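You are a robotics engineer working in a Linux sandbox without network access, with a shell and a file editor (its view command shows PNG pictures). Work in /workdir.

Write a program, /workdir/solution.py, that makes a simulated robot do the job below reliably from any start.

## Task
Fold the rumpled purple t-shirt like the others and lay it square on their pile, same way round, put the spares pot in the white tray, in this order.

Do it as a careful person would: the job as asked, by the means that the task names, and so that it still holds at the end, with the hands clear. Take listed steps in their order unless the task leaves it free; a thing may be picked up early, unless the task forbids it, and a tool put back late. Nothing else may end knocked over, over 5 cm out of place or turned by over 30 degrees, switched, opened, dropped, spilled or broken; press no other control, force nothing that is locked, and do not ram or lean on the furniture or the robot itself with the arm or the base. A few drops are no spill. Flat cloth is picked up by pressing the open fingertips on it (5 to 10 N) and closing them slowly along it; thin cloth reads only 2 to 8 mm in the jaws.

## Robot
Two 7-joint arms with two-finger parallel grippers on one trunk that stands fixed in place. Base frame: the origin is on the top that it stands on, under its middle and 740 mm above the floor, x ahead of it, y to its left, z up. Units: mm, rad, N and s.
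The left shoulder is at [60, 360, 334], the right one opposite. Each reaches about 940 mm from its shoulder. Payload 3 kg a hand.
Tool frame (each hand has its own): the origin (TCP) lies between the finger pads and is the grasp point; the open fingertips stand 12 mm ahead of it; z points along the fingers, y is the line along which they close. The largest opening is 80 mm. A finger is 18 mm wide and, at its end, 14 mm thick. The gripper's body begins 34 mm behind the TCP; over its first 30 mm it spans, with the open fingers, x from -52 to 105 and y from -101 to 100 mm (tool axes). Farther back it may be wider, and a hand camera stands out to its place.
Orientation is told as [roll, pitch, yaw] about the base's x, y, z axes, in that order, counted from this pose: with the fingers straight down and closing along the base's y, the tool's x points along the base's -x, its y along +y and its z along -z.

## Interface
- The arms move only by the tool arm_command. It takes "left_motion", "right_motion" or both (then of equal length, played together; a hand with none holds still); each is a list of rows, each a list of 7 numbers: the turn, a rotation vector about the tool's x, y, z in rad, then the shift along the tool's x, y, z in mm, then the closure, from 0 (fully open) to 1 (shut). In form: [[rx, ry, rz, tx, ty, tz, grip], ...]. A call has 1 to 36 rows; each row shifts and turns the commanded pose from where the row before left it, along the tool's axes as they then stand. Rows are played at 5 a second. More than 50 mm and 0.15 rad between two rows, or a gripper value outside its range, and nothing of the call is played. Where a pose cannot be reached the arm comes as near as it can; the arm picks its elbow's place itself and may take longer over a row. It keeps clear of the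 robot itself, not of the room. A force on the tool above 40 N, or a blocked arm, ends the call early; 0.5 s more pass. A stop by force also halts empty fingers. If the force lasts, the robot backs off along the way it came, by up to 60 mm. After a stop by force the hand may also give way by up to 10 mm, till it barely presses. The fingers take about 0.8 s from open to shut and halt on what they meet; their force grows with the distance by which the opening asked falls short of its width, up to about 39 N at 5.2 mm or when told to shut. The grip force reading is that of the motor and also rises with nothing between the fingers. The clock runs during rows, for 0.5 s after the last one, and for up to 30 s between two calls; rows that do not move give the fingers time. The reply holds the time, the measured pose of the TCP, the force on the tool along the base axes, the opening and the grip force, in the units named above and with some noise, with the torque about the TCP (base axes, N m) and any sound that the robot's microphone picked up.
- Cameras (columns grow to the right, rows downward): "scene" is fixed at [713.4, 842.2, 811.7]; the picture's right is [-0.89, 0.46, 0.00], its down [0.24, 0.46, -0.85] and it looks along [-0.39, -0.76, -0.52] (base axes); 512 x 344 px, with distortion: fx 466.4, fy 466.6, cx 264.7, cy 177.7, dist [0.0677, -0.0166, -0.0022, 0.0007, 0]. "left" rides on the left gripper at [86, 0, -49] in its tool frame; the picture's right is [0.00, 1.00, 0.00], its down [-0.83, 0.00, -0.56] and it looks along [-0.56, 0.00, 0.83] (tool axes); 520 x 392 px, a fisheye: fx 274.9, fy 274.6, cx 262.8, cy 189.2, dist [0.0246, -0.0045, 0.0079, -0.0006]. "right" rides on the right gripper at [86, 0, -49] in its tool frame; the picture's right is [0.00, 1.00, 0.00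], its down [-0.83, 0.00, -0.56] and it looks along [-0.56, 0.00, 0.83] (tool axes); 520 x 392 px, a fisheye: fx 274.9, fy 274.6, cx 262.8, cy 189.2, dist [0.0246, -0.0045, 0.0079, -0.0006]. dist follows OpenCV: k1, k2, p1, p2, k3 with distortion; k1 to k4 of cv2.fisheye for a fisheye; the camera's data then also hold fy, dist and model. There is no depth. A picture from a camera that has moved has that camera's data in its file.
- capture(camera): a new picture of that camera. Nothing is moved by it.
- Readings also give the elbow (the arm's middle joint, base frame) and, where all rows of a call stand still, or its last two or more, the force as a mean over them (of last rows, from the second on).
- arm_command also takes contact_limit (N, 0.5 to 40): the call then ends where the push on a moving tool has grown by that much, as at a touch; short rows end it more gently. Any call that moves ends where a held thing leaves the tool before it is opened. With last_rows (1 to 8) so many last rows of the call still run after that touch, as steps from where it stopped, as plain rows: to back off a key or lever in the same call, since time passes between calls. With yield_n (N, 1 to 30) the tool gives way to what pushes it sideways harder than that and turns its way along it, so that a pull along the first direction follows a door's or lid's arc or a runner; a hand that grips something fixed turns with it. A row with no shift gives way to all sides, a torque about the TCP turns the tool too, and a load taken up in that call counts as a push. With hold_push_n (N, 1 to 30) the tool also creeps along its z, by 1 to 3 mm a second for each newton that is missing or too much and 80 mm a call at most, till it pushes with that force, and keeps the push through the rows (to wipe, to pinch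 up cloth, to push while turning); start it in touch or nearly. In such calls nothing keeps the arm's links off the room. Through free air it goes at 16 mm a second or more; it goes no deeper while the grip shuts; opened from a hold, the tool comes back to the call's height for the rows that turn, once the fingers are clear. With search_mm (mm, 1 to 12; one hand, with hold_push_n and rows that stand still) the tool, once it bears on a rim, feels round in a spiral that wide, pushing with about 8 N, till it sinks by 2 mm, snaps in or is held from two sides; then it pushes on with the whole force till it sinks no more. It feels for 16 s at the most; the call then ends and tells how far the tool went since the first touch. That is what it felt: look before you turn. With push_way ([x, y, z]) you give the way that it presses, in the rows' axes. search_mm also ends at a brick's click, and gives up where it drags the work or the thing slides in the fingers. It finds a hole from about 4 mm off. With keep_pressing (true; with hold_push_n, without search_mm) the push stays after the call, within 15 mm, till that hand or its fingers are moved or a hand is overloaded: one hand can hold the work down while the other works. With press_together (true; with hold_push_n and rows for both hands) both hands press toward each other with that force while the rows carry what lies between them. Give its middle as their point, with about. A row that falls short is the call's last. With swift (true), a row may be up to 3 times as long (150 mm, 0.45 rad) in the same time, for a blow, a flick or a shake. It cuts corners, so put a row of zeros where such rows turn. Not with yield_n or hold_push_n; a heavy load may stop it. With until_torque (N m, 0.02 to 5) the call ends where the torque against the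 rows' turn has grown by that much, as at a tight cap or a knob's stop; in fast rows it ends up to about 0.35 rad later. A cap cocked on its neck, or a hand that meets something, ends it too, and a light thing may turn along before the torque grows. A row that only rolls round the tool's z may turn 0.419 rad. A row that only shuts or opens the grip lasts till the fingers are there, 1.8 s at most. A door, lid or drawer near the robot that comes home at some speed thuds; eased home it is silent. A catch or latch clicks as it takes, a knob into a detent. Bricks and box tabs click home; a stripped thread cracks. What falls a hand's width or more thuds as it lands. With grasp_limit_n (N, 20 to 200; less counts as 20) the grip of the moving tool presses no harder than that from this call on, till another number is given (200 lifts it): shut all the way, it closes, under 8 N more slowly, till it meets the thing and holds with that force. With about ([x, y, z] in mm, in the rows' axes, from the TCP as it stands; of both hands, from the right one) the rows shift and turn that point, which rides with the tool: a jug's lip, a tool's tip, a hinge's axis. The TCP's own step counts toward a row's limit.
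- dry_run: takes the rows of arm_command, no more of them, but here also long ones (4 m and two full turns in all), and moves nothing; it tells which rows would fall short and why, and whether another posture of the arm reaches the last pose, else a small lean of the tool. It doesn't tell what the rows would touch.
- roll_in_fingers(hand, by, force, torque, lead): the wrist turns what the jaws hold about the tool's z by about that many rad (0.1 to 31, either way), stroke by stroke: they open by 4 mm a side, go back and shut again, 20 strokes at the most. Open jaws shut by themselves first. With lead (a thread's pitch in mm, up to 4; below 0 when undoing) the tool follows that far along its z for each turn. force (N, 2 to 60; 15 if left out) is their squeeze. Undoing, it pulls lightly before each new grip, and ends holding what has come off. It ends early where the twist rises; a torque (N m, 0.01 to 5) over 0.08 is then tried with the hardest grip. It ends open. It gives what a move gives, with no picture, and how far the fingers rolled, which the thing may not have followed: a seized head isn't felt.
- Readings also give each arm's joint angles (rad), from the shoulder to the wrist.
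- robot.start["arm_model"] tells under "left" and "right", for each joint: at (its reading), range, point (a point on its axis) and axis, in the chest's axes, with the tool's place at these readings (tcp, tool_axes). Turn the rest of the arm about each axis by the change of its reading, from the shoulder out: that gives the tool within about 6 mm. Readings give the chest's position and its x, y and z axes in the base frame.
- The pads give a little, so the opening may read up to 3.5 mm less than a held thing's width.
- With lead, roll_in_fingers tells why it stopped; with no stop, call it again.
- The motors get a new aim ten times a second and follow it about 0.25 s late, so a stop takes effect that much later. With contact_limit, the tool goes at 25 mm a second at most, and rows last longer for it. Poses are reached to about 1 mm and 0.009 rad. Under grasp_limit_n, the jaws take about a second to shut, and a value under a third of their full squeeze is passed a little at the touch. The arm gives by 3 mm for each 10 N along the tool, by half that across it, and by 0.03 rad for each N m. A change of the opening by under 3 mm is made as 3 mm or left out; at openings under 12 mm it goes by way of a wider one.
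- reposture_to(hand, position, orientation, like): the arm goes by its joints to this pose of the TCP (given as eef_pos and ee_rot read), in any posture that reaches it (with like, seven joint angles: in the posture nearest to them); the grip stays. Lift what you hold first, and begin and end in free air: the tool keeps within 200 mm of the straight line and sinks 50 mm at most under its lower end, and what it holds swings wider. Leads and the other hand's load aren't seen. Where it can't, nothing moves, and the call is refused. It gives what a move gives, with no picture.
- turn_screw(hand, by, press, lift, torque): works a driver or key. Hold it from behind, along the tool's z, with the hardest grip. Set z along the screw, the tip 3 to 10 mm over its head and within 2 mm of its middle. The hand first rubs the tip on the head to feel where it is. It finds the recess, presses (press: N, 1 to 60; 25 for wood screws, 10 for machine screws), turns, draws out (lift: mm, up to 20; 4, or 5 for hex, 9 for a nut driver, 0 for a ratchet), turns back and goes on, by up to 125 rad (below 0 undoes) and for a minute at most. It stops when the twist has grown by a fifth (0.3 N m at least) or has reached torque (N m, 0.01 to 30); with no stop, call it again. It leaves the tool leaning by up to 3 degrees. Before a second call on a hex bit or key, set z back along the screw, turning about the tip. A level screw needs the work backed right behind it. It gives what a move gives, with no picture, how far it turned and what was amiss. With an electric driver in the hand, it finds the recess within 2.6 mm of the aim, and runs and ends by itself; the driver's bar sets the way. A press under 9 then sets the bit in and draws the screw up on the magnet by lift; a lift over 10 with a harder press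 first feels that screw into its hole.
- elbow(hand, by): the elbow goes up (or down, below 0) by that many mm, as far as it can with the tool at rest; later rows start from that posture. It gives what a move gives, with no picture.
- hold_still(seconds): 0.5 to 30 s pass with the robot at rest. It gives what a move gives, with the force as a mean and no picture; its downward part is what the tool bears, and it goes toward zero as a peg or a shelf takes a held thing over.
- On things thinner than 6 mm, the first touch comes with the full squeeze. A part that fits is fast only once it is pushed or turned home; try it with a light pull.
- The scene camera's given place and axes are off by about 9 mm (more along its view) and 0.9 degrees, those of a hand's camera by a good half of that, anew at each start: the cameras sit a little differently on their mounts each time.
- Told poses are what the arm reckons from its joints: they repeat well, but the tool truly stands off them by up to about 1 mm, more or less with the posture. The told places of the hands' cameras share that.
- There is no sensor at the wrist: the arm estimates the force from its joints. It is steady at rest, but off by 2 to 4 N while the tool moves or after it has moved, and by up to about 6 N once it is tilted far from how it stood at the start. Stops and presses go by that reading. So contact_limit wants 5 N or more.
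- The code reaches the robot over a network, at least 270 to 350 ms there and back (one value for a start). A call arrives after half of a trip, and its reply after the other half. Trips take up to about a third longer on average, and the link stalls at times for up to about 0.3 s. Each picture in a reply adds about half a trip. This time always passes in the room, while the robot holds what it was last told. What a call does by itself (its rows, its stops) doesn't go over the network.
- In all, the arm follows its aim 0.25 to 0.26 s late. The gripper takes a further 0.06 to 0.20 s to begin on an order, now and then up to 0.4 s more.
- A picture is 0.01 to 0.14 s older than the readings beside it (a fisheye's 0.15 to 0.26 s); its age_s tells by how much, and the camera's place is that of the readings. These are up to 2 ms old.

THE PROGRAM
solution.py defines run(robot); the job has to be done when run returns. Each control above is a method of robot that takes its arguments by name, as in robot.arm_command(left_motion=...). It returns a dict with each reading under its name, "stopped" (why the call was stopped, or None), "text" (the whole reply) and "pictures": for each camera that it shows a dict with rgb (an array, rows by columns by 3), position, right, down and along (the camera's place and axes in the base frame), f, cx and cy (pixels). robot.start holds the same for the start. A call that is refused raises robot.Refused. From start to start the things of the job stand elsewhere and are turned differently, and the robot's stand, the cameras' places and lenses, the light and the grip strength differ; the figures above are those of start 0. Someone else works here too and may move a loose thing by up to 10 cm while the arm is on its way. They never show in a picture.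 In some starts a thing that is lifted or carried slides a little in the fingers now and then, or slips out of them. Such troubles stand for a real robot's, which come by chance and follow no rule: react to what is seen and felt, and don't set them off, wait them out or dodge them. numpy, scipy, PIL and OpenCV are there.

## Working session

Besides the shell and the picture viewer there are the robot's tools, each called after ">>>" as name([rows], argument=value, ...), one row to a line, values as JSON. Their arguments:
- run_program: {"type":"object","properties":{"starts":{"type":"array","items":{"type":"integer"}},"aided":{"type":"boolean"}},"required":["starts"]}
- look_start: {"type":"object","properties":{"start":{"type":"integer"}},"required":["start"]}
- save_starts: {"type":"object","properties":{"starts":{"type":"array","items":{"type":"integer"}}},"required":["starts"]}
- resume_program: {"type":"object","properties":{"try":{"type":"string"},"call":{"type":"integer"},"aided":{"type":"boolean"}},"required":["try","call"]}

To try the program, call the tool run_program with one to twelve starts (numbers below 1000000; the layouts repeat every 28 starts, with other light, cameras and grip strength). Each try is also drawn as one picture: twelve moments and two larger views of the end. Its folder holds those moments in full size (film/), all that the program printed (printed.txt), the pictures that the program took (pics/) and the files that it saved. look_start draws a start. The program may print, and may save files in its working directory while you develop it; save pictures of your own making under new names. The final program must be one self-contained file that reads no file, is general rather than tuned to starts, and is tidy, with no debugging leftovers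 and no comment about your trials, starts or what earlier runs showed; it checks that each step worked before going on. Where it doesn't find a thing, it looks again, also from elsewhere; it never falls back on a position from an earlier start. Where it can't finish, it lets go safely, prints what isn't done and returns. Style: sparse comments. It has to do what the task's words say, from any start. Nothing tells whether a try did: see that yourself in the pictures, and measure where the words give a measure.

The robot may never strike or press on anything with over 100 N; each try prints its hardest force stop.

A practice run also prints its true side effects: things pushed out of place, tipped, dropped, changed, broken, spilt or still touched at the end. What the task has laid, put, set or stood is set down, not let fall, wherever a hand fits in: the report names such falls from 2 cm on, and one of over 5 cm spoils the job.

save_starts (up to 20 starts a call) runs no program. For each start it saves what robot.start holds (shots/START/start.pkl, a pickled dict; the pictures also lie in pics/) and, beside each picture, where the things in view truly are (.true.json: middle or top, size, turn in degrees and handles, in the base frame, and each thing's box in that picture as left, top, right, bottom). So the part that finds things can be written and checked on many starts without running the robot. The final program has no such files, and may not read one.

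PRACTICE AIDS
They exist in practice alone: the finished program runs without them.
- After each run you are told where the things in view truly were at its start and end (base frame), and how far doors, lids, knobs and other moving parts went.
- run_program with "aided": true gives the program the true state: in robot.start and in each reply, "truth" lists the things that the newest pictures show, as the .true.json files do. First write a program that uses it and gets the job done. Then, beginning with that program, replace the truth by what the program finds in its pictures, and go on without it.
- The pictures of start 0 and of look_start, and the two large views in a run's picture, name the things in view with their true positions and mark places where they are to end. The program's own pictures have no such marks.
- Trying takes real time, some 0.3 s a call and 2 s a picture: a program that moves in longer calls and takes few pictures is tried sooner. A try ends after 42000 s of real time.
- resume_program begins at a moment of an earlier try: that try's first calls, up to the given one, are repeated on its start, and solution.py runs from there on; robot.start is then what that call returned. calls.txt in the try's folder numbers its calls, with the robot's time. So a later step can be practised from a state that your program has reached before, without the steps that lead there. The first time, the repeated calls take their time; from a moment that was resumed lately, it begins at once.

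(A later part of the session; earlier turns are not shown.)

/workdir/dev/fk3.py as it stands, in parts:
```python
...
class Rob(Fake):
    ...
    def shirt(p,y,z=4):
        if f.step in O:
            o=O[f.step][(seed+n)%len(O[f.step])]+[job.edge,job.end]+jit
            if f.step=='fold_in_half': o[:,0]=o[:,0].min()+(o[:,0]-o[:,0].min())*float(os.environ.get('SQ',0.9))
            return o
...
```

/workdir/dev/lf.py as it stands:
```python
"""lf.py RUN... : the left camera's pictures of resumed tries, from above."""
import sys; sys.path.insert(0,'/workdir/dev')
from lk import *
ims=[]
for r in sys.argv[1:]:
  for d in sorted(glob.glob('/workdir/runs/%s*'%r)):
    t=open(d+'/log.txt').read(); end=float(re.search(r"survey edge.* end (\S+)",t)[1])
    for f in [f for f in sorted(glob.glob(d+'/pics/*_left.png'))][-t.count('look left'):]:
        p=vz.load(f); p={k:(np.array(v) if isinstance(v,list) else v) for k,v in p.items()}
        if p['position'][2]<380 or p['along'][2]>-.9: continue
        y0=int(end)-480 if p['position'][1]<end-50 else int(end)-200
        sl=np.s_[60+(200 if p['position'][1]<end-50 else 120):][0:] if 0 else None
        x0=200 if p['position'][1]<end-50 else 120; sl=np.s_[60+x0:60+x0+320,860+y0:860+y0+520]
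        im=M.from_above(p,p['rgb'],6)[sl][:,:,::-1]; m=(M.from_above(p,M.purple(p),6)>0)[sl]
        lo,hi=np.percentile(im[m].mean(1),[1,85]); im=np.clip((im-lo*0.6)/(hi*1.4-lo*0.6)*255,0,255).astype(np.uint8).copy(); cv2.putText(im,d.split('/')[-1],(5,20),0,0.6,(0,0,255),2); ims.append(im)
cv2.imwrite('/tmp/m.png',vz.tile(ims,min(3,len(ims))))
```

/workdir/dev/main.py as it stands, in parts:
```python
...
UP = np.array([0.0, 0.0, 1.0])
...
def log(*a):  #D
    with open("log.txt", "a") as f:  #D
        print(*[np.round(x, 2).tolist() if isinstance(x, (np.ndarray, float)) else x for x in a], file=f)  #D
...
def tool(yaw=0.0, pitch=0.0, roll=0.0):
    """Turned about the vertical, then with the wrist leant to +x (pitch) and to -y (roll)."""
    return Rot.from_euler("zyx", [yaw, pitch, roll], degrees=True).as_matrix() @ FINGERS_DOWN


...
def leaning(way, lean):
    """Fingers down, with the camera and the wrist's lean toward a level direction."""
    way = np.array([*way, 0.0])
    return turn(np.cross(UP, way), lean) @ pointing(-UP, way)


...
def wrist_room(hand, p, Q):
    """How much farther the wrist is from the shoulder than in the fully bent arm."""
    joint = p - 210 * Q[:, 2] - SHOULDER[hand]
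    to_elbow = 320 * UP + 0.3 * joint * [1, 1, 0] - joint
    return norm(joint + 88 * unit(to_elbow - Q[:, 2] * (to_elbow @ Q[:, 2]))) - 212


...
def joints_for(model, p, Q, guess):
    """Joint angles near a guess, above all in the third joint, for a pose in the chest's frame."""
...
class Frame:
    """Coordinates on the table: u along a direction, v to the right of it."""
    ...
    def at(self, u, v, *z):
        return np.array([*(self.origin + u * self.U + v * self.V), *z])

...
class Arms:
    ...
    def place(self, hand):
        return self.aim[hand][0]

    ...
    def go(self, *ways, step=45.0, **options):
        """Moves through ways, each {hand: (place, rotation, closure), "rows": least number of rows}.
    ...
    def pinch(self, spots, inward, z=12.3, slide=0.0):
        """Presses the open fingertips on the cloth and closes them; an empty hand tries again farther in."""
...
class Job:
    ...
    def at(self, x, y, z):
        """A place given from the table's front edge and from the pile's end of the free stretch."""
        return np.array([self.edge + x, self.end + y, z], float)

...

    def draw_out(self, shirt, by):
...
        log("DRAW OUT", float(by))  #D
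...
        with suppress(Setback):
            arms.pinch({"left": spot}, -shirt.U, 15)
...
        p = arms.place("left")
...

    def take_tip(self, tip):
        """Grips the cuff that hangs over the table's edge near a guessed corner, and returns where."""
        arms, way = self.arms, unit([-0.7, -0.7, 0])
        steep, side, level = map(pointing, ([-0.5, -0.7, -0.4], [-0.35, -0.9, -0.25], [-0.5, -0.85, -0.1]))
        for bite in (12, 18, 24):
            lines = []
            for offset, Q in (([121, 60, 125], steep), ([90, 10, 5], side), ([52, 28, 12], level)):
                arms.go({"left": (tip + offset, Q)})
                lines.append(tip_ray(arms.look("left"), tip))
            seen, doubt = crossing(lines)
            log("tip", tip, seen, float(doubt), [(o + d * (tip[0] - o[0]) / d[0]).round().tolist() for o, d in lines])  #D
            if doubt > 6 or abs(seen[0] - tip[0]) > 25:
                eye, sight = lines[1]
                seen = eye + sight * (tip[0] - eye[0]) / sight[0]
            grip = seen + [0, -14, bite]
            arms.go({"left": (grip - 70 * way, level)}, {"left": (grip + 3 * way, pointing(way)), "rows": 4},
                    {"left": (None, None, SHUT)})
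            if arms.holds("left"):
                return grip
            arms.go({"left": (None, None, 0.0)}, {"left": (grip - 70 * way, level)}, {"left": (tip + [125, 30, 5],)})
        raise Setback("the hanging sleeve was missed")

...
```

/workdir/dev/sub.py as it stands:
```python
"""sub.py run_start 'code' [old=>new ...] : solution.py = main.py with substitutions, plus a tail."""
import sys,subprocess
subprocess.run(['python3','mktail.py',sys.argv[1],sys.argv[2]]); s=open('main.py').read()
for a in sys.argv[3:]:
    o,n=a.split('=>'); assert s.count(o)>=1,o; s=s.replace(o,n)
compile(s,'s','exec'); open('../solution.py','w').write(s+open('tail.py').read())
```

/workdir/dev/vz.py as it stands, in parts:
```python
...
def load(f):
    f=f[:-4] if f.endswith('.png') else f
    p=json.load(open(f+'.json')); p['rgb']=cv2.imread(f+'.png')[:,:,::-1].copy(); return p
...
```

```bash
cd /workdir/dev; python3 lf.py 078; cat /workdir/runs/078*/log.txt | cut -c1-200 | head -20; tail -4 /workdir/runs/078*/log.txt | cut -c1-300
```

```text
survey edge 470.0 pile [279.35, 483.33] [1.0, 0.03] side 386.33 end 376.15 pot None mount {'left': [-0.5483826348609544, 0.6613198868954779, -1.295406157653461, 0.001983489096041696, 0.002729406674874
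STEP fold_far_side
  l settle t=109.5 [402.8, 152.6, 341.4] q [0.5, -0.1, -0.1, 2.1, 0.2, 1.7, 0.4] dev 0.06 None
  l n=1 t=110.5 [402.8, 152.7, 341.4] off [-0.1, -0.45, 0.11] w 47.9 F [-0.4, 0.3, 0.6] q [0.5, -0.1, -0.1, 2.1, 0.2, 1.7, 0.4]
   look left [([[467.0, -61.0, 8.0], [305.0, -55.0, 5.0], [420.0, 282.0, 9.0], [490.0, 231.0, -130.0]], [374.0, 343.0, 2.0], [[471.0, 328.0, 1.0], [278.0, 327.0, 14.0], [254.0, -38.0, 8.0], [467.0, -6
shirt neck [373.86, 354.38] hem [469.0, -61.0] diag 426.13 axis 84.09 near v [-84, -88, -87, -85, -74, -88, -93]
DRAW OUT 21.77
  l n=7 t=114.2 [390.4, 316.8, 109.7] off [0.25, -0.7, -0.3] w 30.1 F [0.1, -1.4, 1.9] q [0.3, 0.0, -0.2, 2.7, 0.0, 0.8, 0.0]
  r n=7 t=114.2 [324.5, -18.9, 91.7] off [-0.8, -1.3, 1.7] w 80.1 F [-0.2, 0.5, 0.6] q [0.6, 0.2, 0.3, 2.6, -0.1, 0.3, -0.6]
  l n=10 t=117.9 [392.2, 316.0, 18.2] off [2.05, -1.5, 3.2] w 2.1 F [-0.9, 0.5, 10.1] q [0.2, 0.3, -0.1, 2.7, 0.1, 0.5, -0.1]
  r n=5 t=119.8 [325.6, -17.9, 16.7] off [0.3, -0.3, 2.7] w 80.1 F [-0.4, 1.0, 5.2] q [0.7, 0.4, 0.2, 2.6, -0.3, 0.2, -0.4]
  l n=7 t=122.1 [394.4, 343.2, 18.3] off [1.49, -0.93, 1.3] w 30.8 F [1.3, -0.6, 7.6] q [0.2, 0.3, -0.1, 2.7, 0.1, 0.5, -0.1]
  l n=9 t=125.6 [393.2, 343.8, 86.7] off [0.29, -0.33, -0.3] w 30.4 F [1.6, 1.5, 0.6] q [0.2, 0.1, -0.2, 2.7, -0.0, 0.7, -0.0]
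  r n=9 t=125.6 [468.9, -243.2, 219.5] off [-0.2, 0.5, -0.3] w 39.9 F [0.5, 1.0, 0.8] q [0.2, -0.1, 0.1, 2.5, 0.1, 0.9, -1.4]
  l settle t=127.9 [402.4, 153.3, 341.6] q [0.4, -0.1, 0.0, 2.1, 0.2, 1.7, 0.4] dev 0.03 None
  l n=1 t=129.4 [402.6, 153.5, 341.3] off [-0.3, 0.35, 0.01] w 48.3 F [0.8, 1.4, -0.6] q [0.4, -0.1, 0.0, 2.1, 0.2, 1.7, 0.4]
   look left [([[472.0, -56.0, 6.0], [314.0, -43.0, 9.0], [425.0, 301.0, 6.0], [478.0, 259.0, -139.0]], [376.0, 362.0, 2.0], [[472.0, 348.0, 1.0], [282.0, 348.0, 13.0], [245.0, -28.0, 14.0], [472.0, -
shirt neck [374.87, 372.45] hem [473.0, -59.0] diag 442.47 axis 84.0 near v [-88, -83, -80, -77, -70, -84, -90]
  l n=7 t=133.5 [600.1, 353.1, 199.9] off [0.1, 0.28, -0.1] w 80.1 F [-0.1, -0.2, 1.0] q [0.2, 0.3, -0.2, 1.9, 0.1, 1.2, 0.7]
  r n=7 t=133.5 [468.1, -47.2, 90.8] off [0.1, 0.34, 0.8] w 30.1 F [-0.5, 0.9, -0.4] q [0.5, 0.3, 0.2, 2.3, -0.1, 0.5, -0.8]
  l n=1 t=259.8 [388.2, 485.5, 321.5] off [-0.02, 0.22, 0.21] w 47.9 F [0.8, 0.2, 2.1] q [-0.3, -0.2, -0.0, 2.3, -0.2, 1.6, -0.2]
   look left [([[201.0, 455.0, 44.0], [189.0, 526.0, 43.0], [217.0, 427.0, 68.0], [226.0, 545.0, 55.0]], [161.0, 473.0, 40.0], [[380.0, 417.0, 55.0], [374.0, 560.0, 59.0], [180.0, 571.0, 52.0], [174.0, 385.0, 42.0]], 79.0)]
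   skew 0.32 -0.02
final [274.44, 489.78] [1.0, 0.07] 225.87 191.81 from [279.35, 483.33] heart 10.34
```

View /tmp/m.png

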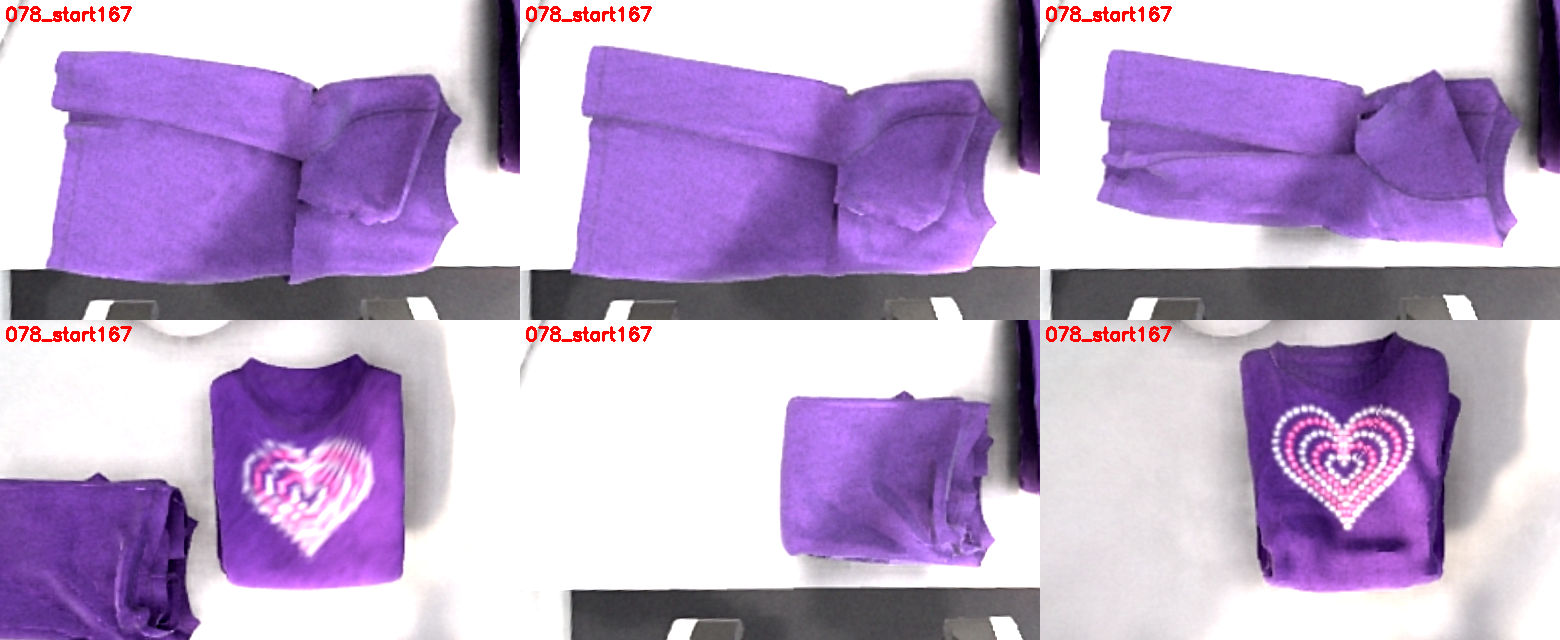

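```bash
cd /workdir/dev; python3 - <<'E'
s=open('main.py').read()
a=s.index('    def draw_out'); b=s.index('    def take_tip')
s=s[:a]+'''    def draw_out(self, shirt, by):
        """Pulls the collar end along and strokes the hem the other way, which opens a pleat across the back."""
        arms, spot, parked = self.arms, shirt.at(-35, 35), self.arms.aim["right"]
        log("DRAW OUT", float(by))  #D
        arms.go({"left": ([*spot, 110], leaning(-shirt.V, -20), 0.62), "right": (shirt.at(-350, 0, 90), tool(90), 0.0)})
        with suppress(Setback):
            arms.pinch({"left": spot}, -shirt.U, 15)
            arms.go({"right": (shirt.at(-350, 0, 24),)}, {"right": (shirt.at(-350, 0, 13),), "rows": 3})
            arms.go({"left": (arms.place("left") + [*(by * shirt.U), 8],), "right": (shirt.at(-375, 0, 13),), "rows": 6})
        arms.go({"right": (arms.place("right") + 70 * UP,), "rows": 3})
        p = arms.place("left")
        arms.go({"left": (p + [*(7 * shirt.U), -4], None, 0.62), "rows": 3}, {"left": (p + 70 * UP,)}, {"right": parked})

'''+s[b:]
open('main.py','w').write(s)
E
python3 sub.py 073_start167 'for s in (job.fold_far_side, job.fold_in_half, job.lay_on_pile, job.check_pile):
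    log("STEP", s.__name__); s()'
```

```text
(no output)
```

>>> resume_program(try="073_start167", call=45, aided=true)

```text
start 167: the program ran to its end; ended at 244 s after 56 calls; force stops 0; side effects: none; picture: runs/079_start167/film.png
truly, at the start (base frame, mm): purple t-shirt middle [306.0, 72.0, 22.0], its own corners (two of the hem, then the upper outer ends) [[361.0, 72.0, 3.0], [300.0, 68.0, 2.0], [302.0, 142.0, 1.0], [297.0, -51.0, 2.0]], the middle of its top edge [249.0, 59.0, 2.0], 22% lying open; spares pot middle [245.0, -368.0, 17.0], turned -82.0 degrees; order tray top [205.0, -147.0, 4.0], turned 155.0 degrees
truly, at the end (base frame, mm): purple t-shirt middle [280.0, 482.0, 56.0], its own corners (two of the hem, then the upper outer ends) [[193.0, 429.0, 49.0], [188.0, 503.0, 48.0], [238.0, 422.0, 66.0], [240.0, 535.0, 57.0]], the middle of its top edge [170.0, 490.0, 43.0], 26% lying open; spares pot middle [245.0, -368.0, 17.0], turned -82.0 degrees; order tray top [205.0, -147.0, 4.0], turned 155.0 degrees; folded purple t-shirt middle [275.0, 485.0, 31.0], turned 91.0 degrees; folded purple t-shirt middle [265.0, 481.0, 10.0], turned 89.0 degrees; white tray middle [205.0, -147.0, 11.0], turned 155.0 degrees
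```

```bash
cd /workdir/dev; python3 lf.py 079; cat /workdir/runs/079*/log.txt | cut -c1-200 | head -22; tail -4 /workdir/runs/079*/log.txt | cut -c1-300
```

```text
survey edge 470.0 pile [279.35, 483.33] [1.0, 0.03] side 386.33 end 376.15 pot None mount {'left': [-0.5483826348609544, 0.6613198868954779, -1.295406157653461, 0.001983489096041696, 0.002729406674874
STEP fold_far_side
  l settle t=109.5 [402.8, 152.6, 341.4] q [0.5, -0.1, -0.1, 2.1, 0.2, 1.7, 0.4] dev 0.06 None
  l n=1 t=110.5 [402.8, 152.7, 341.4] off [-0.1, -0.45, 0.11] w 47.9 F [-0.4, 0.3, 0.6] q [0.5, -0.1, -0.1, 2.1, 0.2, 1.7, 0.4]
   look left [([[467.0, -61.0, 8.0], [305.0, -55.0, 5.0], [420.0, 282.0, 9.0], [490.0, 231.0, -130.0]], [374.0, 343.0, 2.0], [[471.0, 328.0, 1.0], [278.0, 327.0, 14.0], [254.0, -38.0, 8.0], [467.0, -6
shirt neck [373.86, 354.38] hem [469.0, -61.0] diag 426.13 axis 84.09 near v [-84, -88, -87, -85, -74, -88, -93]
DRAW OUT 21.77
  l n=7 t=114.2 [405.0, 315.7, 110.5] off [-0.07, -0.26, 0.5] w 30.1 F [0.2, -1.3, 1.3] q [0.3, 0.0, -0.2, 2.7, 0.0, 0.8, 0.0]
  r n=7 t=114.2 [337.2, 5.4, 90.8] off [-0.62, -0.84, 0.8] w 80.1 F [-0.6, 0.8, 0.7] q [0.6, 0.2, 0.3, 2.5, -0.2, 0.4, -0.5]
  l n=10 t=117.5 [406.0, 314.7, 18.1] off [0.93, -1.26, 3.1] w 3.1 F [1.2, -0.1, 10.5] q [0.2, 0.3, -0.1, 2.6, 0.1, 0.5, -0.0]
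  r n=5 t=119.3 [337.5, 6.2, 16.0] off [-0.32, -0.04, 3.0] w 80.1 F [-1.1, -0.5, 7.4] q [0.7, 0.5, 0.2, 2.5, -0.3, 0.2, -0.4]
  l n=6 t=121.3 [406.8, 337.3, 23.5] off [-0.52, -0.32, 0.5] w 3.1 F [1.2, -0.2, 1.0] q [0.2, 0.3, -0.1, 2.6, 0.1, 0.6, -0.1]
  r n=6 t=121.3 [335.3, -17.3, 16.3] off [0.05, 1.33, 3.3] w 80.1 F [0.6, 5.2, 5.6] q [0.7, 0.4, 0.1, 2.5, -0.3, 0.2, -0.5]
  r n=3 t=123.5 [334.9, -17.8, 84.0] off [-0.35, 0.83, 1.0] w 80.1 F [0.7, 1.4, -1.0] q [0.6, 0.2, 0.3, 2.6, -0.2, 0.3, -0.6]
  l n=12 t=126.8 [406.8, 337.2, 92.8] off [-0.52, -0.42, -0.2] w 30.1 F [0.7, -0.8, 0.5] q [0.2, 0.1, -0.2, 2.7, 0.0, 0.7, -0.0]
  r n=12 t=126.8 [469.1, -244.3, 219.8] off [0.0, -0.6, 0.0] w 39.9 F [0.6, 1.6, 0.5] q [0.2, -0.1, 0.1, 2.5, 0.1, 0.9, -1.4]
  l settle t=129.1 [402.8, 152.8, 341.2] q [0.4, -0.1, 0.0, 2.1, 0.2, 1.7, 0.4] dev 0.03 None
  l n=1 t=130.5 [403.1, 153.1, 341.0] off [0.2, -0.05, -0.29] w 48.3 F [0.9, 0.4, 0.6] q [0.4, -0.1, 0.0, 2.1, 0.2, 1.7, 0.4]
   look left [([[478.0, -58.0, 3.0], [314.0, -57.0, 6.0], [435.0, 265.0, 6.0], [478.0, 258.0, -137.0]], [379.0, 369.0, 2.0], [[473.0, 351.0, 0.0], [325.0, 384.0, 2.0], [248.0, -39.0, 14.0], [478.0, -5
shirt neck [376.86, 377.15] hem [479.0, -60.0] diag 448.92 axis 84.34 near v [-88, -84, -81, -76, -71, -78, -75]
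  l n=8 t=134.1 [600.1, 359.0, 199.8] off [0.1, 0.13, -0.2] w 80.1 F [-0.4, 0.0, 0.7] q [0.2, 0.3, -0.2, 1.9, 0.1, 1.2, 0.7]
  r n=8 t=134.1 [467.5, -47.9, 90.4] off [-0.5, 0.66, 0.4] w 29.4 F [1.3, 0.5, -1.0] q [0.4, 0.3, 0.2, 2.3, -0.1, 0.5, -0.8]
  l n=1 t=242.8 [387.8, 485.5, 320.8] off [-0.42, 0.22, -0.49] w 48.3 F [0.8, -0.2, 1.1] q [-0.3, -0.2, -0.0, 2.3, -0.2, 1.6, -0.2]
   look left [([[193.0, 429.0, 49.0], [188.0, 503.0, 48.0], [238.0, 422.0, 66.0], [240.0, 535.0, 57.0]], [170.0, 490.0, 43.0], [[381.0, 416.0, 60.0], [372.0, 571.0, 64.0], [180.0, 566.0, 63.0], [178.0, 392.0, 54.0]], 79.0)]
   skew 0.35 -0.06
final [273.5, 480.0] [1.0, 0.0] 223.0 192.0 from [279.35, 483.33] heart -9.73
```

View /tmp/m.png

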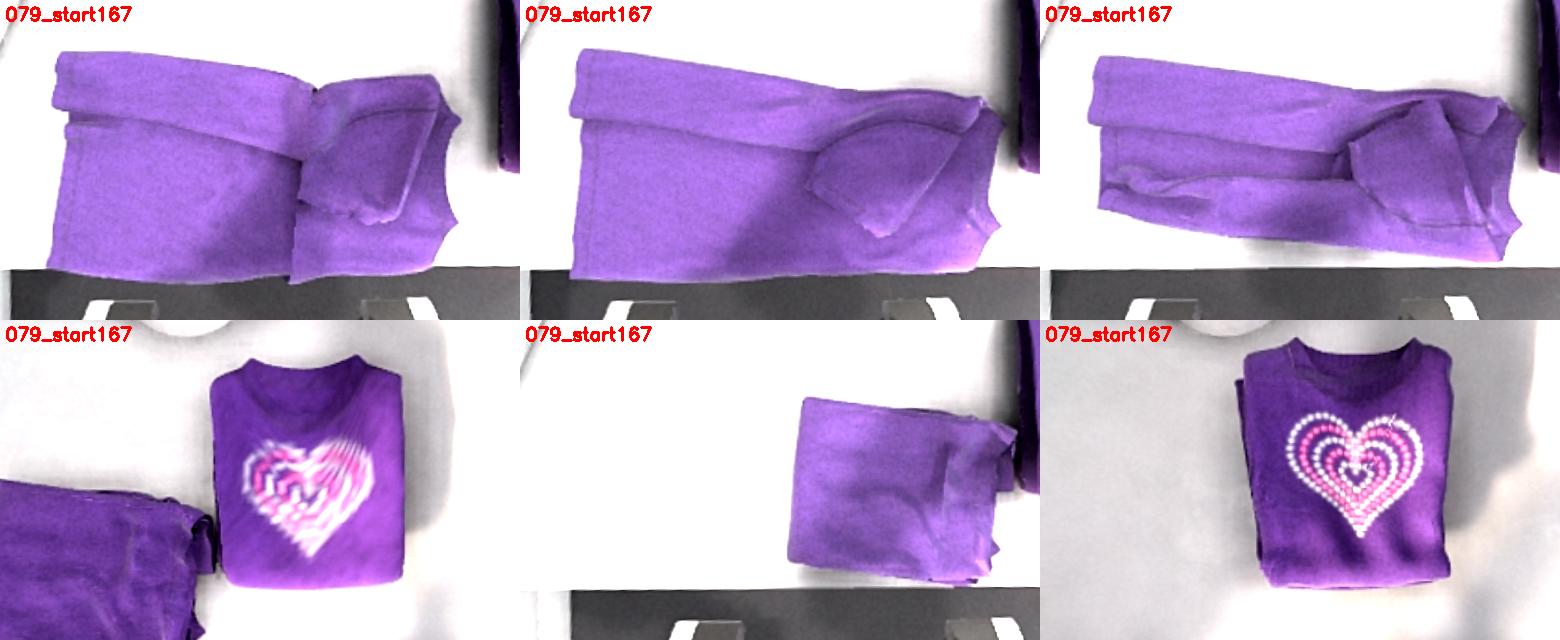

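```bash
cd /workdir/dev; python3 - <<'E'
s=open('main.py').read()
a=s.index('    def draw_out'); b=s.index('    def take_tip')
s=s[:a]+'''    def draw_out(self, shirt, by):
        """Pulls the collar end along and strokes the hem the other way, which opens a pleat across the back."""
        arms, parked = self.arms, self.arms.aim["right"]
        spot, hem = shirt.at(-35, 35), Frame(shirt.at(-355, 0), shirt.U)
        log("DRAW OUT", float(by))  #D
        arms.go({"left": ([*spot, 110], leaning(-shirt.V, -20), 0.62), "right": (hem.at(0, 0, 90), tool(90), 0.0)})
        with suppress(Setback):
            arms.pinch({"left": spot}, -shirt.U, 15)
            arms.go({"right": (hem.at(0, 0, 24),)}, {"right": (hem.at(0, 0, 13),), "rows": 3})
            arms.go({"left": (arms.place("left") + [*(by * shirt.U), 8],), "right": (hem.at(-20, 0, 13),), "rows": 6})
        arms.go({"right": (arms.place("right") + 70 * UP,), "rows": 3})
        p = arms.place("left")
        arms.go({"left": (p + [*(7 * shirt.U), -4], None, 0.62), "rows": 3},
                {"left": (p + 70 * UP,)}, {"right": parked})

'''+s[b:]
open('main.py','w').write(s)
E
awk 'length>120' main.py | grep -v '#D$'
python3 sub.py 068_start97 'for s in (job.fold_far_side, job.fold_in_half, job.lay_on_pile, job.check_pile):
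    log("STEP", s.__name__); s()'
```

```text
(no output)
```

>>> resume_program(try="068_start97", call=44, aided=true)

```text
start 97: the program ran to its end; ended at 250 s after 56 calls; force stops 0; side effects: none; picture: runs/080_start97/film.png
truly, at the start (base frame, mm): purple t-shirt middle [280.0, 43.0, 22.0], its own corners (two of the hem, then the upper outer ends) [[334.0, 54.0, 3.0], [274.0, 39.0, 2.0], [263.0, 111.0, 1.0], [295.0, -79.0, 2.0]], the middle of its top edge [227.0, 20.0, 2.0], 22% lying open; spares pot middle [120.0, -233.0, 17.0], turned 157.0 degrees; order tray top [307.0, -194.0, 4.0], turned -44.0 degrees; white tray middle [307.0, -194.0, 11.0], turned -44.0 degrees
truly, at the end (base frame, mm): purple t-shirt middle [284.0, 486.0, 56.0], its own corners (two of the hem, then the upper outer ends) [[191.0, 442.0, 47.0], [191.0, 516.0, 43.0], [253.0, 424.0, 66.0], [241.0, 547.0, 60.0]], the middle of its top edge [179.0, 495.0, 47.0], 25% lying open; spares pot middle [120.0, -233.0, 17.0], turned 157.0 degrees; order tray top [307.0, -194.0, 4.0], turned -44.0 degrees; folded purple t-shirt middle [275.0, 485.0, 31.0], turned 91.0 degrees; folded purple t-shirt middle [265.0, 481.0, 10.0], turned 89.0 degrees; white tray middle [307.0, -194.0, 11.0], turned -44.0 degrees
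```

```bash
cd /workdir/dev; python3 lf.py 080; cat /workdir/runs/080*/log.txt | cut -c1-200 | head -22; tail -4 /workdir/runs/080*/log.txt | cut -c1-300
```

```text
survey edge 472.0 pile [280.59, 484.63] [1.0, 0.02] side 387.63 end 372.63 pot None mount {'left': [-3.2120700349690607, 2.9529744964454627, -4.065691770630228, 0.003042549991812, 0.015256984340817315
STEP fold_far_side
  l settle t=104.1 [404.6, 149.5, 341.1] q [0.5, -0.1, -0.1, 2.1, 0.2, 1.7, 0.4] dev 0.06 None
  l n=1 t=105.1 [404.6, 149.5, 341.1] off [-0.3, -0.13, -0.19] w 47.9 F [0.5, 0.3, 0.1] q [0.5, -0.1, -0.1, 2.1, 0.2, 1.7, 0.4]
   look left [([[470.0, -67.0, 2.0], [302.0, -60.0, 5.0], [424.0, 274.0, 10.0], [486.0, 224.0, -136.0]], [380.0, 339.0, 2.0], [[474.0, 321.0, -2.0], [290.0, 330.0, 23.0], [243.0, -40.0, 14.0], [470.0,
shirt neck [381.89, 349.06] hem [471.0, -65.0] diag 423.54 axis 83.34 near v [-92, -92, -89, -87, -76, -88, -91]
DRAW OUT 23.57
  l n=7 t=108.6 [412.5, 309.8, 110.2] off [-0.09, -0.44, 0.2] w 29.7 F [-1.0, 0.5, 1.1] q [0.3, 0.1, -0.2, 2.6, 0.0, 0.8, 0.0]
  r n=7 t=108.6 [340.2, -3.0, 88.9] off [-0.49, 0.54, -1.1] w 79.4 F [-1.0, -3.3, 1.2] q [0.6, 0.2, 0.3, 2.5, -0.2, 0.4, -0.5]
  l n=10 t=116.8 [414.3, 310.0, 17.3] off [1.71, -0.24, 2.3] w 2.4 F [-1.3, -2.2, 9.6] q [0.2, 0.4, -0.1, 2.6, 0.1, 0.5, -0.1]
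  r n=5 t=118.6 [341.1, -3.1, 15.6] off [0.41, 0.44, 2.6] w 79.8 F [-1.2, -2.7, 10.5] q [0.7, 0.5, 0.2, 2.5, -0.3, 0.2, -0.4]
  l n=6 t=120.6 [415.4, 333.5, 23.3] off [0.08, -0.15, 0.3] w 2.4 F [-0.1, -1.2, -0.2] q [0.2, 0.3, -0.1, 2.6, 0.1, 0.6, -0.1]
  r n=6 t=120.6 [339.0, -21.5, 15.3] off [0.64, 1.9, 2.3] w 79.4 F [1.8, 3.1, 11.1] q [0.7, 0.4, 0.2, 2.5, -0.3, 0.2, -0.4]
  r n=3 t=122.2 [338.1, -23.7, 81.5] off [-0.26, -0.3, -1.5] w 79.4 F [-0.8, -0.7, -1.4] q [0.6, 0.2, 0.3, 2.6, -0.2, 0.3, -0.5]
  l n=12 t=125.6 [414.8, 333.7, 93.3] off [-0.52, 0.05, 0.3] w 30.4 F [0.2, 0.4, 0.4] q [0.2, 0.1, -0.2, 2.6, 0.0, 0.7, -0.0]
  r n=12 t=125.6 [471.1, -247.3, 219.4] off [0.2, 0.4, -0.9] w 39.5 F [-0.6, 0.9, -1.1] q [0.2, -0.1, 0.1, 2.5, 0.1, 0.9, -1.4]
  l settle t=127.8 [404.4, 149.6, 342.1] q [0.4, -0.1, 0.0, 2.1, 0.2, 1.6, 0.4] dev 0.03 None
  l n=1 t=129.1 [405.2, 149.4, 341.4] off [0.3, -0.23, 0.11] w 47.6 F [-1.2, 0.0, 1.4] q [0.4, -0.1, 0.0, 2.1, 0.2, 1.7, 0.4]
   look left [([[478.0, -71.0, -3.0], [308.0, -65.0, 6.0], [444.0, 262.0, 7.0], [476.0, 245.0, -145.0]], [389.0, 362.0, 2.0], [[472.0, 345.0, 1.0], [312.0, 358.0, 14.0], [246.0, -43.0, 11.0], [478.0, 
shirt neck [386.89, 365.1] hem [480.0, -69.0] diag 443.97 axis 83.3 near v [-91, -86, -83, -80, -75, -80, -80]
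  l n=7 t=132.8 [601.6, 341.9, 200.6] off [-0.4, -0.73, 0.6] w 79.4 F [-0.9, 0.0, -0.2] q [0.2, 0.3, -0.2, 1.9, 0.1, 1.2, 0.7]
  r n=7 t=132.8 [470.3, -58.3, 89.4] off [0.3, -0.81, -0.6] w 31.5 F [-2.1, -2.2, -1.4] q [0.5, 0.3, 0.2, 2.4, -0.1, 0.5, -0.8]
  l n=1 t=249.0 [389.6, 486.1, 321.5] off [0.13, 0.17, 0.21] w 48.3 F [0.5, 1.0, -0.6] q [-0.3, -0.2, -0.0, 2.3, -0.2, 1.6, -0.2]
   look left [([[191.0, 442.0, 47.0], [191.0, 516.0, 43.0], [253.0, 424.0, 66.0], [241.0, 547.0, 60.0]], [179.0, 495.0, 47.0], [[380.0, 410.0, 64.0], [374.0, 570.0, 59.0], [184.0, 572.0, 68.0], [187.0, 398.0, 59.0]], 78.0)]
   skew 0.3 -0.01
final [281.16, 490.18] [1.0, 0.01] 213.2 187.35 from [280.59, 484.63] heart -5.8
```

View /tmp/m.png

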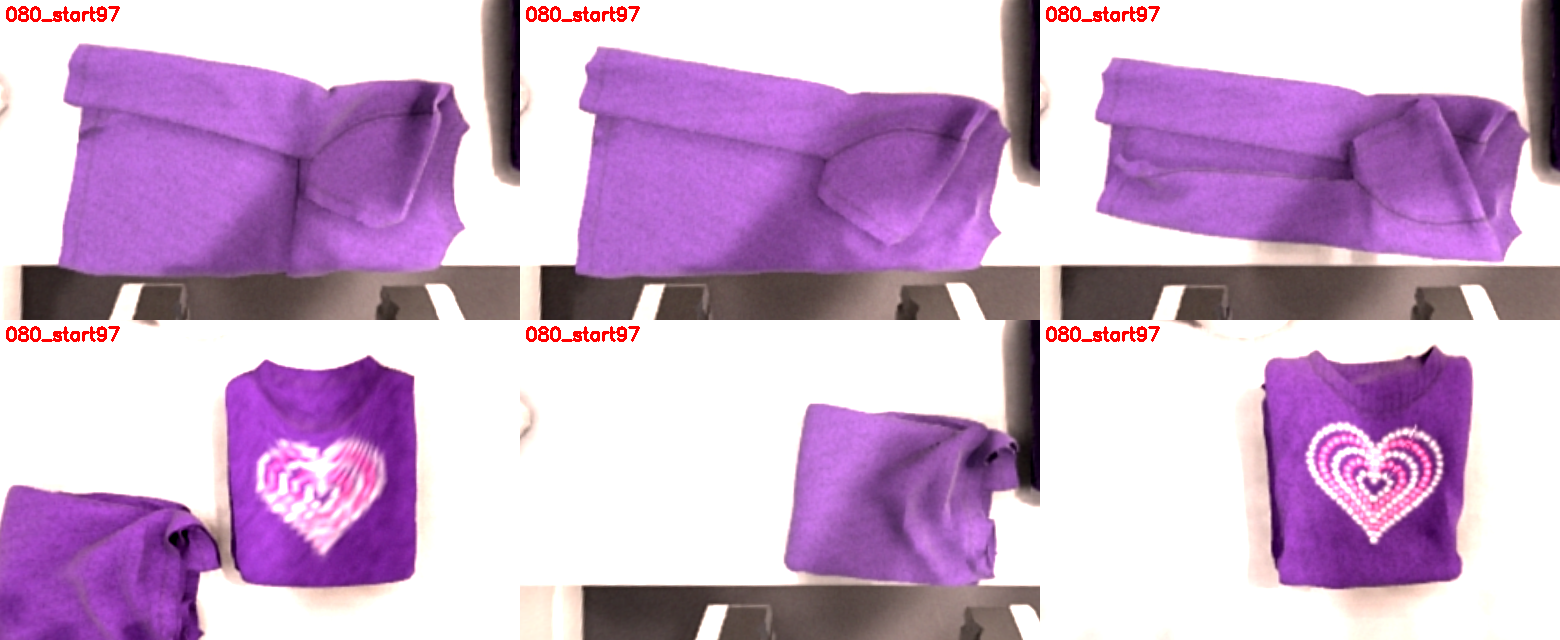

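```bash
cd /workdir/dev; cp main.py main_080.py; grep -n "" /workdir/runs/073_start162/calls.txt | sed -n 36,52p; grep -n -B6 "shirt neck" /workdir/runs/073_start162/log.txt | cut -c1-140;  grep "survey edge" /workdir/runs/073_start162/log.txt | cut -c1-140
python3 sub.py 073_start162 'for s in (job.fold_far_side, job.fold_in_half, job.lay_on_pile, job.check_pile):
    log("STEP", s.__name__); s()' 'if short > 15:=>if (short := 15):'
```

```text
36:36 91.5 s arm_command
37:37 94.8 s arm_command
38:38 97.6 s arm_command
39:39 99.9 s arm_command
40:40 101.3 s arm_command
41:41 104.0 s reposture_to
42:42 107.1 s reposture_to
43:43 108.3 s arm_command
44:44 108.6 s capture
45:45 111.9 s arm_command
46:46 114.5 s arm_command
47:47 114.8 s capture
48:48 116.5 s arm_command
49:49 116.8 s capture
50:50 119.0 s arm_command
51:51 119.3 s capture
52:52 122.7 s arm_command
69-  r n=2 t=101.3 [359.6, -369.7, 130.8] off [0.6, -1.2, 0.8] w 40.3 F [0.4, 0.9, -0.2] q [-0.6, -0.1, 0.5, 2.7, 0.1, 0.9, -1.6]
70-  r settle t=104.0 [468.6, -547.8, 219.8] q [-0.5, -0.0, 0.1, 2.4, -0.1, 0.9, -1.9] dev 0.11 None
71-STEP fold_far_side
72-  l settle t=107.1 [401.8, -151.3, 341.0] q [0.8, 0.5, 0.0, 1.4, 0.4, 1.7, 0.8] dev 0.03 None
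73-  l n=1 t=108.3 [402.0, -151.2, 340.9] off [0.1, 0.3, -0.39] w 47.7 F [0.7, -1.3, -2.2] q [0.8, 0.5, 0.0, 1.4, 0.4, 1.7, 0.8]
74-   look left []
75:shirt neck [365.92, 63.83] hem [453.0, -372.0] diag 444.44 axis 82.49 near v [-66, -77, -74, -72, -68, -77, -81]
survey edge 469.0 pile [278.51, 183.5] [1.0, 0.03] side 86.5 end 71.5 pot [62.01, -629.46] mount {'left': [-2.172268532531702, -2.1163015568
```

>>> resume_program(try="073_start162", call=41, aided=true)

```text
start 162: the program ran to its end; ended at 251 s after 56 calls; force stops 0; side effects: none; picture: runs/081_start162/film.png
truly, at the start (base frame, mm): purple t-shirt middle [266.0, -175.0, 22.0], its own corners (two of the hem, then the upper outer ends) [[321.0, -166.0, 3.0], [261.0, -179.0, 2.0], [251.0, -106.0, 1.0], [277.0, -297.0, 2.0]], the middle of its top edge [212.0, -196.0, 2.0], 22% lying open; spares pot middle [54.0, -631.0, 17.0], turned 17.0 degrees; order tray top [228.0, -585.0, 4.0], turned 71.0 degrees; white tray middle [228.0, -585.0, 11.0], turned 71.0 degrees
truly, at the end (base frame, mm): purple t-shirt middle [282.0, 183.0, 57.0], its own corners (two of the hem, then the upper outer ends) [[193.0, 126.0, 43.0], [195.0, 185.0, 50.0], [256.0, 114.0, 68.0], [233.0, 229.0, 60.0]], the middle of its top edge [179.0, 206.0, 44.0], 25% lying open; spares pot middle [54.0, -631.0, 17.0], turned 17.0 degrees; order tray top [228.0, -585.0, 4.0], turned 71.0 degrees; folded purple t-shirt middle [276.0, 185.0, 31.0], turned 91.0 degrees; folded purple t-shirt middle [265.0, 181.0, 10.0], turned 89.0 degrees; white tray middle [228.0, -585.0, 11.0], turned 71.0 degrees
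```

```bash
cd /workdir/dev; python3 lf.py 081; cat /workdir/runs/081*/log.txt | cut -c1-200 | head -22; tail -4 /workdir/runs/081*/log.txt | cut -c1-300
```

```text
survey edge 469.0 pile [278.51, 183.5] [1.0, 0.03] side 86.5 end 71.5 pot None mount {'left': [-2.172268532531702, -2.116301556852072, -1.5863842899599452, -0.007863432965138237, 0.005642002598706199,
STEP fold_far_side
  l settle t=107.1 [401.7, -151.5, 341.3] q [0.8, 0.5, 0.0, 1.4, 0.4, 1.7, 0.8] dev 0.03 None
  l n=1 t=108.3 [401.8, -151.4, 341.1] off [-0.1, 0.1, -0.19] w 47.7 F [0.7, -1.3, -2.0] q [0.8, 0.5, 0.0, 1.4, 0.4, 1.7, 0.8]
   look left [([[454.0, -372.0, 10.0], [290.0, -352.0, 17.0], [424.0, -24.0, 12.0], [479.0, -58.0, -126.0]], [366.0, 54.0, 2.0], [[472.0, 31.0, 1.0], [287.0, 55.0, 11.0], [256.0, -340.0, 4.0], [454.0,
shirt neck [365.92, 63.83] hem [453.0, -372.0] diag 444.44 axis 82.49 near v [-66, -77, -74, -72, -68, -77, -80]
DRAW OUT 15.0
  l n=8 t=113.4 [396.5, 25.0, 109.9] off [0.45, 0.44, -0.1] w 30.0 F [0.3, -0.8, 0.0] q [0.8, 0.3, -0.0, 2.3, 0.3, 0.9, 0.4]
  r n=8 t=113.4 [319.2, -288.8, 89.6] off [-0.31, -0.68, -0.4] w 79.9 F [-0.5, 1.5, 2.2] q [-0.7, -0.4, 1.4, 3.0, 1.1, 0.4, -2.0]
  l n=10 t=126.3 [397.2, 23.9, 16.9] off [1.15, -0.66, 1.9] w 2.2 F [0.7, 0.7, 4.0] q [0.8, 0.5, -0.0, 2.2, 0.3, 0.7, 0.3]
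  r n=5 t=128.8 [319.7, -289.5, 16.5] off [0.19, -1.38, 3.5] w 79.9 F [2.0, 0.8, 20.7] q [-1.8, -0.4, 2.4, 2.8, 1.6, 0.3, -2.5]
  l n=6 t=130.9 [398.0, 39.5, 23.3] off [-0.01, 0.07, 0.3] w 2.2 F [0.8, -3.8, -0.7] q [0.7, 0.5, -0.0, 2.3, 0.3, 0.7, 0.3]
  r n=6 t=130.9 [317.3, -307.1, 16.4] off [0.4, 0.85, 3.4] w 79.9 F [1.9, 5.8, 21.8] q [-1.8, -0.4, 2.4, 2.9, 1.7, 0.3, -2.6]
  r n=3 t=132.7 [316.8, -308.3, 82.1] off [-0.1, -0.35, -0.9] w 79.9 F [0.2, -0.2, -0.6] q [-0.9, -0.4, 1.5, 3.0, 1.2, 0.4, -2.2]
  l n=13 t=136.3 [398.0, 39.8, 93.0] off [-0.01, 0.37, 0.0] w 30.3 F [0.7, -0.8, 0.6] q [0.7, 0.3, -0.0, 2.3, 0.3, 0.8, 0.4]
  r n=13 t=136.3 [469.0, -548.8, 219.7] off [0.3, -0.9, -0.3] w 40.0 F [1.1, 1.0, -0.8] q [-1.8, -0.3, 1.4, 2.4, 0.3, 1.0, -2.2]
  l settle t=138.8 [401.8, -151.4, 341.9] q [0.8, 0.5, 0.0, 1.4, 0.4, 1.7, 0.8] dev 0.03 None
  l n=1 t=140.0 [401.7, -151.3, 341.5] off [-0.2, 0.2, 0.21] w 48.5 F [0.5, -1.4, -0.7] q [0.8, 0.5, 0.0, 1.4, 0.4, 1.7, 0.8]
   look left [([[454.0, -363.0, 13.0], [298.0, -355.0, 17.0], [439.0, -40.0, 11.0], [481.0, -48.0, -123.0]], [371.0, 66.0, 2.0], [[475.0, 36.0, -4.0], [320.0, 86.0, 2.0], [252.0, -344.0, 5.0], [456.0,
shirt neck [362.89, 74.2] hem [456.0, -364.0] diag 447.98 axis 83.19 near v [-71, -75, -74, -71, -66, -67, -65]
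  l n=8 t=143.0 [599.1, 52.1, 200.2] off [0.1, 0.82, 0.2] w 79.9 F [-0.5, -1.3, 0.4] q [0.7, 0.6, -0.2, 1.6, 0.3, 1.3, 1.0]
  r n=8 t=143.0 [452.6, -352.8, 89.3] off [0.26, -0.32, -0.7] w 30.0 F [1.5, 1.2, 0.4] q [-1.9, -0.3, 2.0, 2.7, 0.7, 0.4, -2.1]
  l n=1 t=250.3 [387.1, 185.4, 321.1] off [-0.28, -0.05, -0.19] w 48.1 F [-0.2, -1.3, -1.6] q [0.4, -0.2, -0.0, 2.3, 0.2, 1.6, 0.3]
   look left [([[193.0, 126.0, 43.0], [195.0, 185.0, 50.0], [256.0, 114.0, 68.0], [233.0, 229.0, 60.0]], [179.0, 206.0, 44.0], [[376.0, 113.0, 63.0], [383.0, 263.0, 59.0], [164.0, 256.0, 56.0], [179.0, 100.0, 61.0]], 79.0)]
   skew 0.3 0.06
final [275.0, 181.5] [1.0, 0.0] 218.0 183.0 from [278.51, 183.5] heart -18.31
```

View /tmp/m.png

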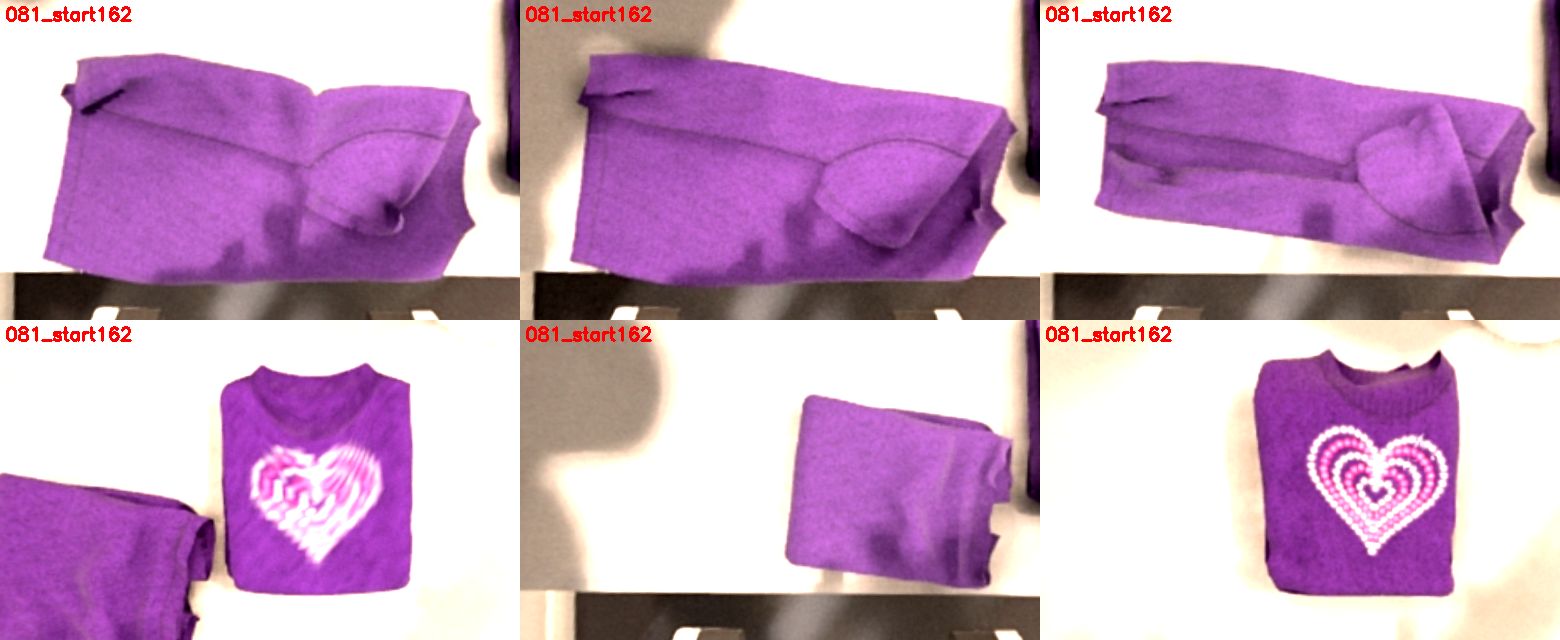

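```bash
cd /workdir/dev; python3 - <<'E'
import pickle,glob,numpy as np
import main as M
st=pickle.load(open(sorted(glob.glob('/workdir/shots/*/start.pkl'))[0],'rb'))
m=st['arm_model']['right']
for x in (319,345,360):
  for z in (13,90):
    out=[]
    for name,Q in (('down',M.tool(90)),('r-15',M.tool(90,0,-15)),('r-25',M.tool(90,0,-25)),('r+20',M.tool(90,0,20)),('p20',M.tool(90,20))):
        p=np.array([x,-295,z],float)
        q=M.joints_for(m,p-st['chest position'],Q,np.array([0.2,0,0,2.4,0,0.8,-1.4]))
        out.append((name,round(M.wrist_room('right',p,Q)),np.round(q,1).tolist()))
    print(x,z); [print('   ',o) for o in out]
print(m['range'])
E
```

```text
319 13
    ('down', -1, [0.0, 0.3, 0.4, 3.0, 0.7, -0.2, -1.9])
    ('r-15', 19, [0.1, 0.3, -0.0, 2.9, -1.4, 0.3, -0.1])
    ('r-25', 38, [0.3, 0.3, 0.0, 2.8, -1.2, 0.5, -0.1])
    ('r+20', 12, [0.3, 0.3, 0.0, 2.8, 1.8, 0.3, -3.0])
    ('p20', 59, [0.2, 0.3, 0.0, 2.9, 0.2, 0.4, -1.5])
319 90
    ('down', -30, [-0.9, -0.8, 1.6, 3.0, 1.4, 0.8, -2.2])
    ('r-15', -6, [1.2, -0.2, -1.0, 3.0, -1.0, 0.5, -0.5])
    ('r-25', 15, [0.3, -0.1, 0.0, 3.0, -0.8, 0.6, -0.5])
    ('r+20', -18, [-0.9, -0.3, 1.3, 3.0, 1.4, 0.7, -2.6])
    ('p20', 43, [0.2, -0.1, 0.0, 2.9, 0.1, 0.7, -1.5])
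345 13
    ('down', 21, [0.2, 0.3, 0.0, 3.0, 0.0, -0.1, -1.4])
    ('r-15', 40, [0.1, 0.3, -0.0, 2.8, -1.2, 0.3, -0.2])
    ('r-25', 58, [0.3, 0.3, 0.0, 2.8, -1.2, 0.5, -0.2])
    ('r+20', 32, [0.3, 0.3, 0.0, 2.8, 1.6, 0.3, -2.9])
    ('p20', 83, [0.2, 0.3, 0.0, 2.8, 0.2, 0.4, -1.5])
345 90
    ('down', -5, [0.2, -0.1, 0.0, 3.0, 0.0, 0.2, -1.4])
    ('r-15', 17, [0.2, -0.1, 0.0, 3.0, -0.7, 0.4, -0.7])
    ('r-25', 37, [0.3, -0.1, 0.0, 2.9, -0.8, 0.6, -0.5])
    ('r+20', 5, [0.2, -0.1, 0.0, 3.0, 1.1, 0.4, -2.4])
    ('p20', 69, [0.2, -0.0, 0.0, 2.8, 0.1, 0.7, -1.5])
360 13
    ('down', 33, [0.2, 0.3, 0.0, 2.9, 0.0, -0.1, -1.4])
    ('r-15', 52, [0.1, 0.3, -0.0, 2.8, -1.2, 0.3, -0.3])
    ('r-25', 70, [0.3, 0.3, 0.0, 2.7, -1.1, 0.5, -0.2])
    ('r+20', 44, [0.3, 0.3, 0.0, 2.8, 1.6, 0.3, -2.9])
    ('p20', 97, [0.2, 0.3, 0.0, 2.7, 0.2, 0.4, -1.5])
360 90
    ('down', 10, [0.2, -0.1, 0.0, 3.0, 0.0, 0.2, -1.4])
    ('r-15', 31, [0.2, -0.1, 0.0, 2.9, -0.7, 0.4, -0.7])
    ('r-25', 50, [0.3, -0.0, 0.0, 2.9, -0.8, 0.6, -0.5])
    ('r+20', 18, [0.2, -0.1, 0.0, 2.9, 1.1, 0.4, -2.4])
    ('p20', 83, [0.2, 0.0, -0.0, 2.8, 0.1, 0.7, -1.5])
[[-2.86234, 2.86234], [-1.72788, 1.72788], [-2.86234, 2.86234], [0.10472, 3.03687], [-2.86234, 2.86234], [-0.57596, 3.12414], [-3.64774, 2.07694]]
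```

```bash
cd /workdir/dev; python3 - <<'E'
s=open('main.py').read()
a=s.index('    def draw_out'); b=s.index('    def take_tip')
s=s[:a]+'''    def draw_out(self, shirt, by):
        """Pulls the collar end along and strokes the hem the other way, which opens a pleat across the back."""
        arms, parked = self.arms, self.arms.aim["right"]
        spot, back = shirt.at(-35, 35), Frame(shirt.at(-345, 3), shirt.U)
        log("DRAW OUT", float(by))  #D
        arms.go({"left": ([*spot, 110], leaning(-shirt.V, -20), 0.62),
                 "right": (back.at(0, 0, 80), leaning(shirt.V, 25), 0.62)})
        with suppress(Setback):
            arms.pinch({"left": spot}, -shirt.U, 15)
            arms.go({"right": (back.at(0, 0, 26),)}, {"right": (back.at(0, 0, 15),), "rows": 3})
            arms.go({"left": (arms.place("left") + [*(by * shirt.U), 8],), "right": (back.at(-24, 0, 15),), "rows": 6})
        arms.go({"right": (arms.place("right") + 70 * UP,), "rows": 3})
        p = arms.place("left")
        arms.go({"left": (p + [*(7 * shirt.U), -4], None, 0.62), "rows": 3},
                {"left": (p + 70 * UP,)}, {"right": parked})

'''+s[b:]
open('main.py','w').write(s)
E
awk 'length>120' main.py | grep -v '#D$'
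python3 sub.py 073_start167 'for s in (job.fold_far_side, job.fold_in_half, job.lay_on_pile, job.check_pile):
    log("STEP", s.__name__); s()'
```

```text
(no output)
```

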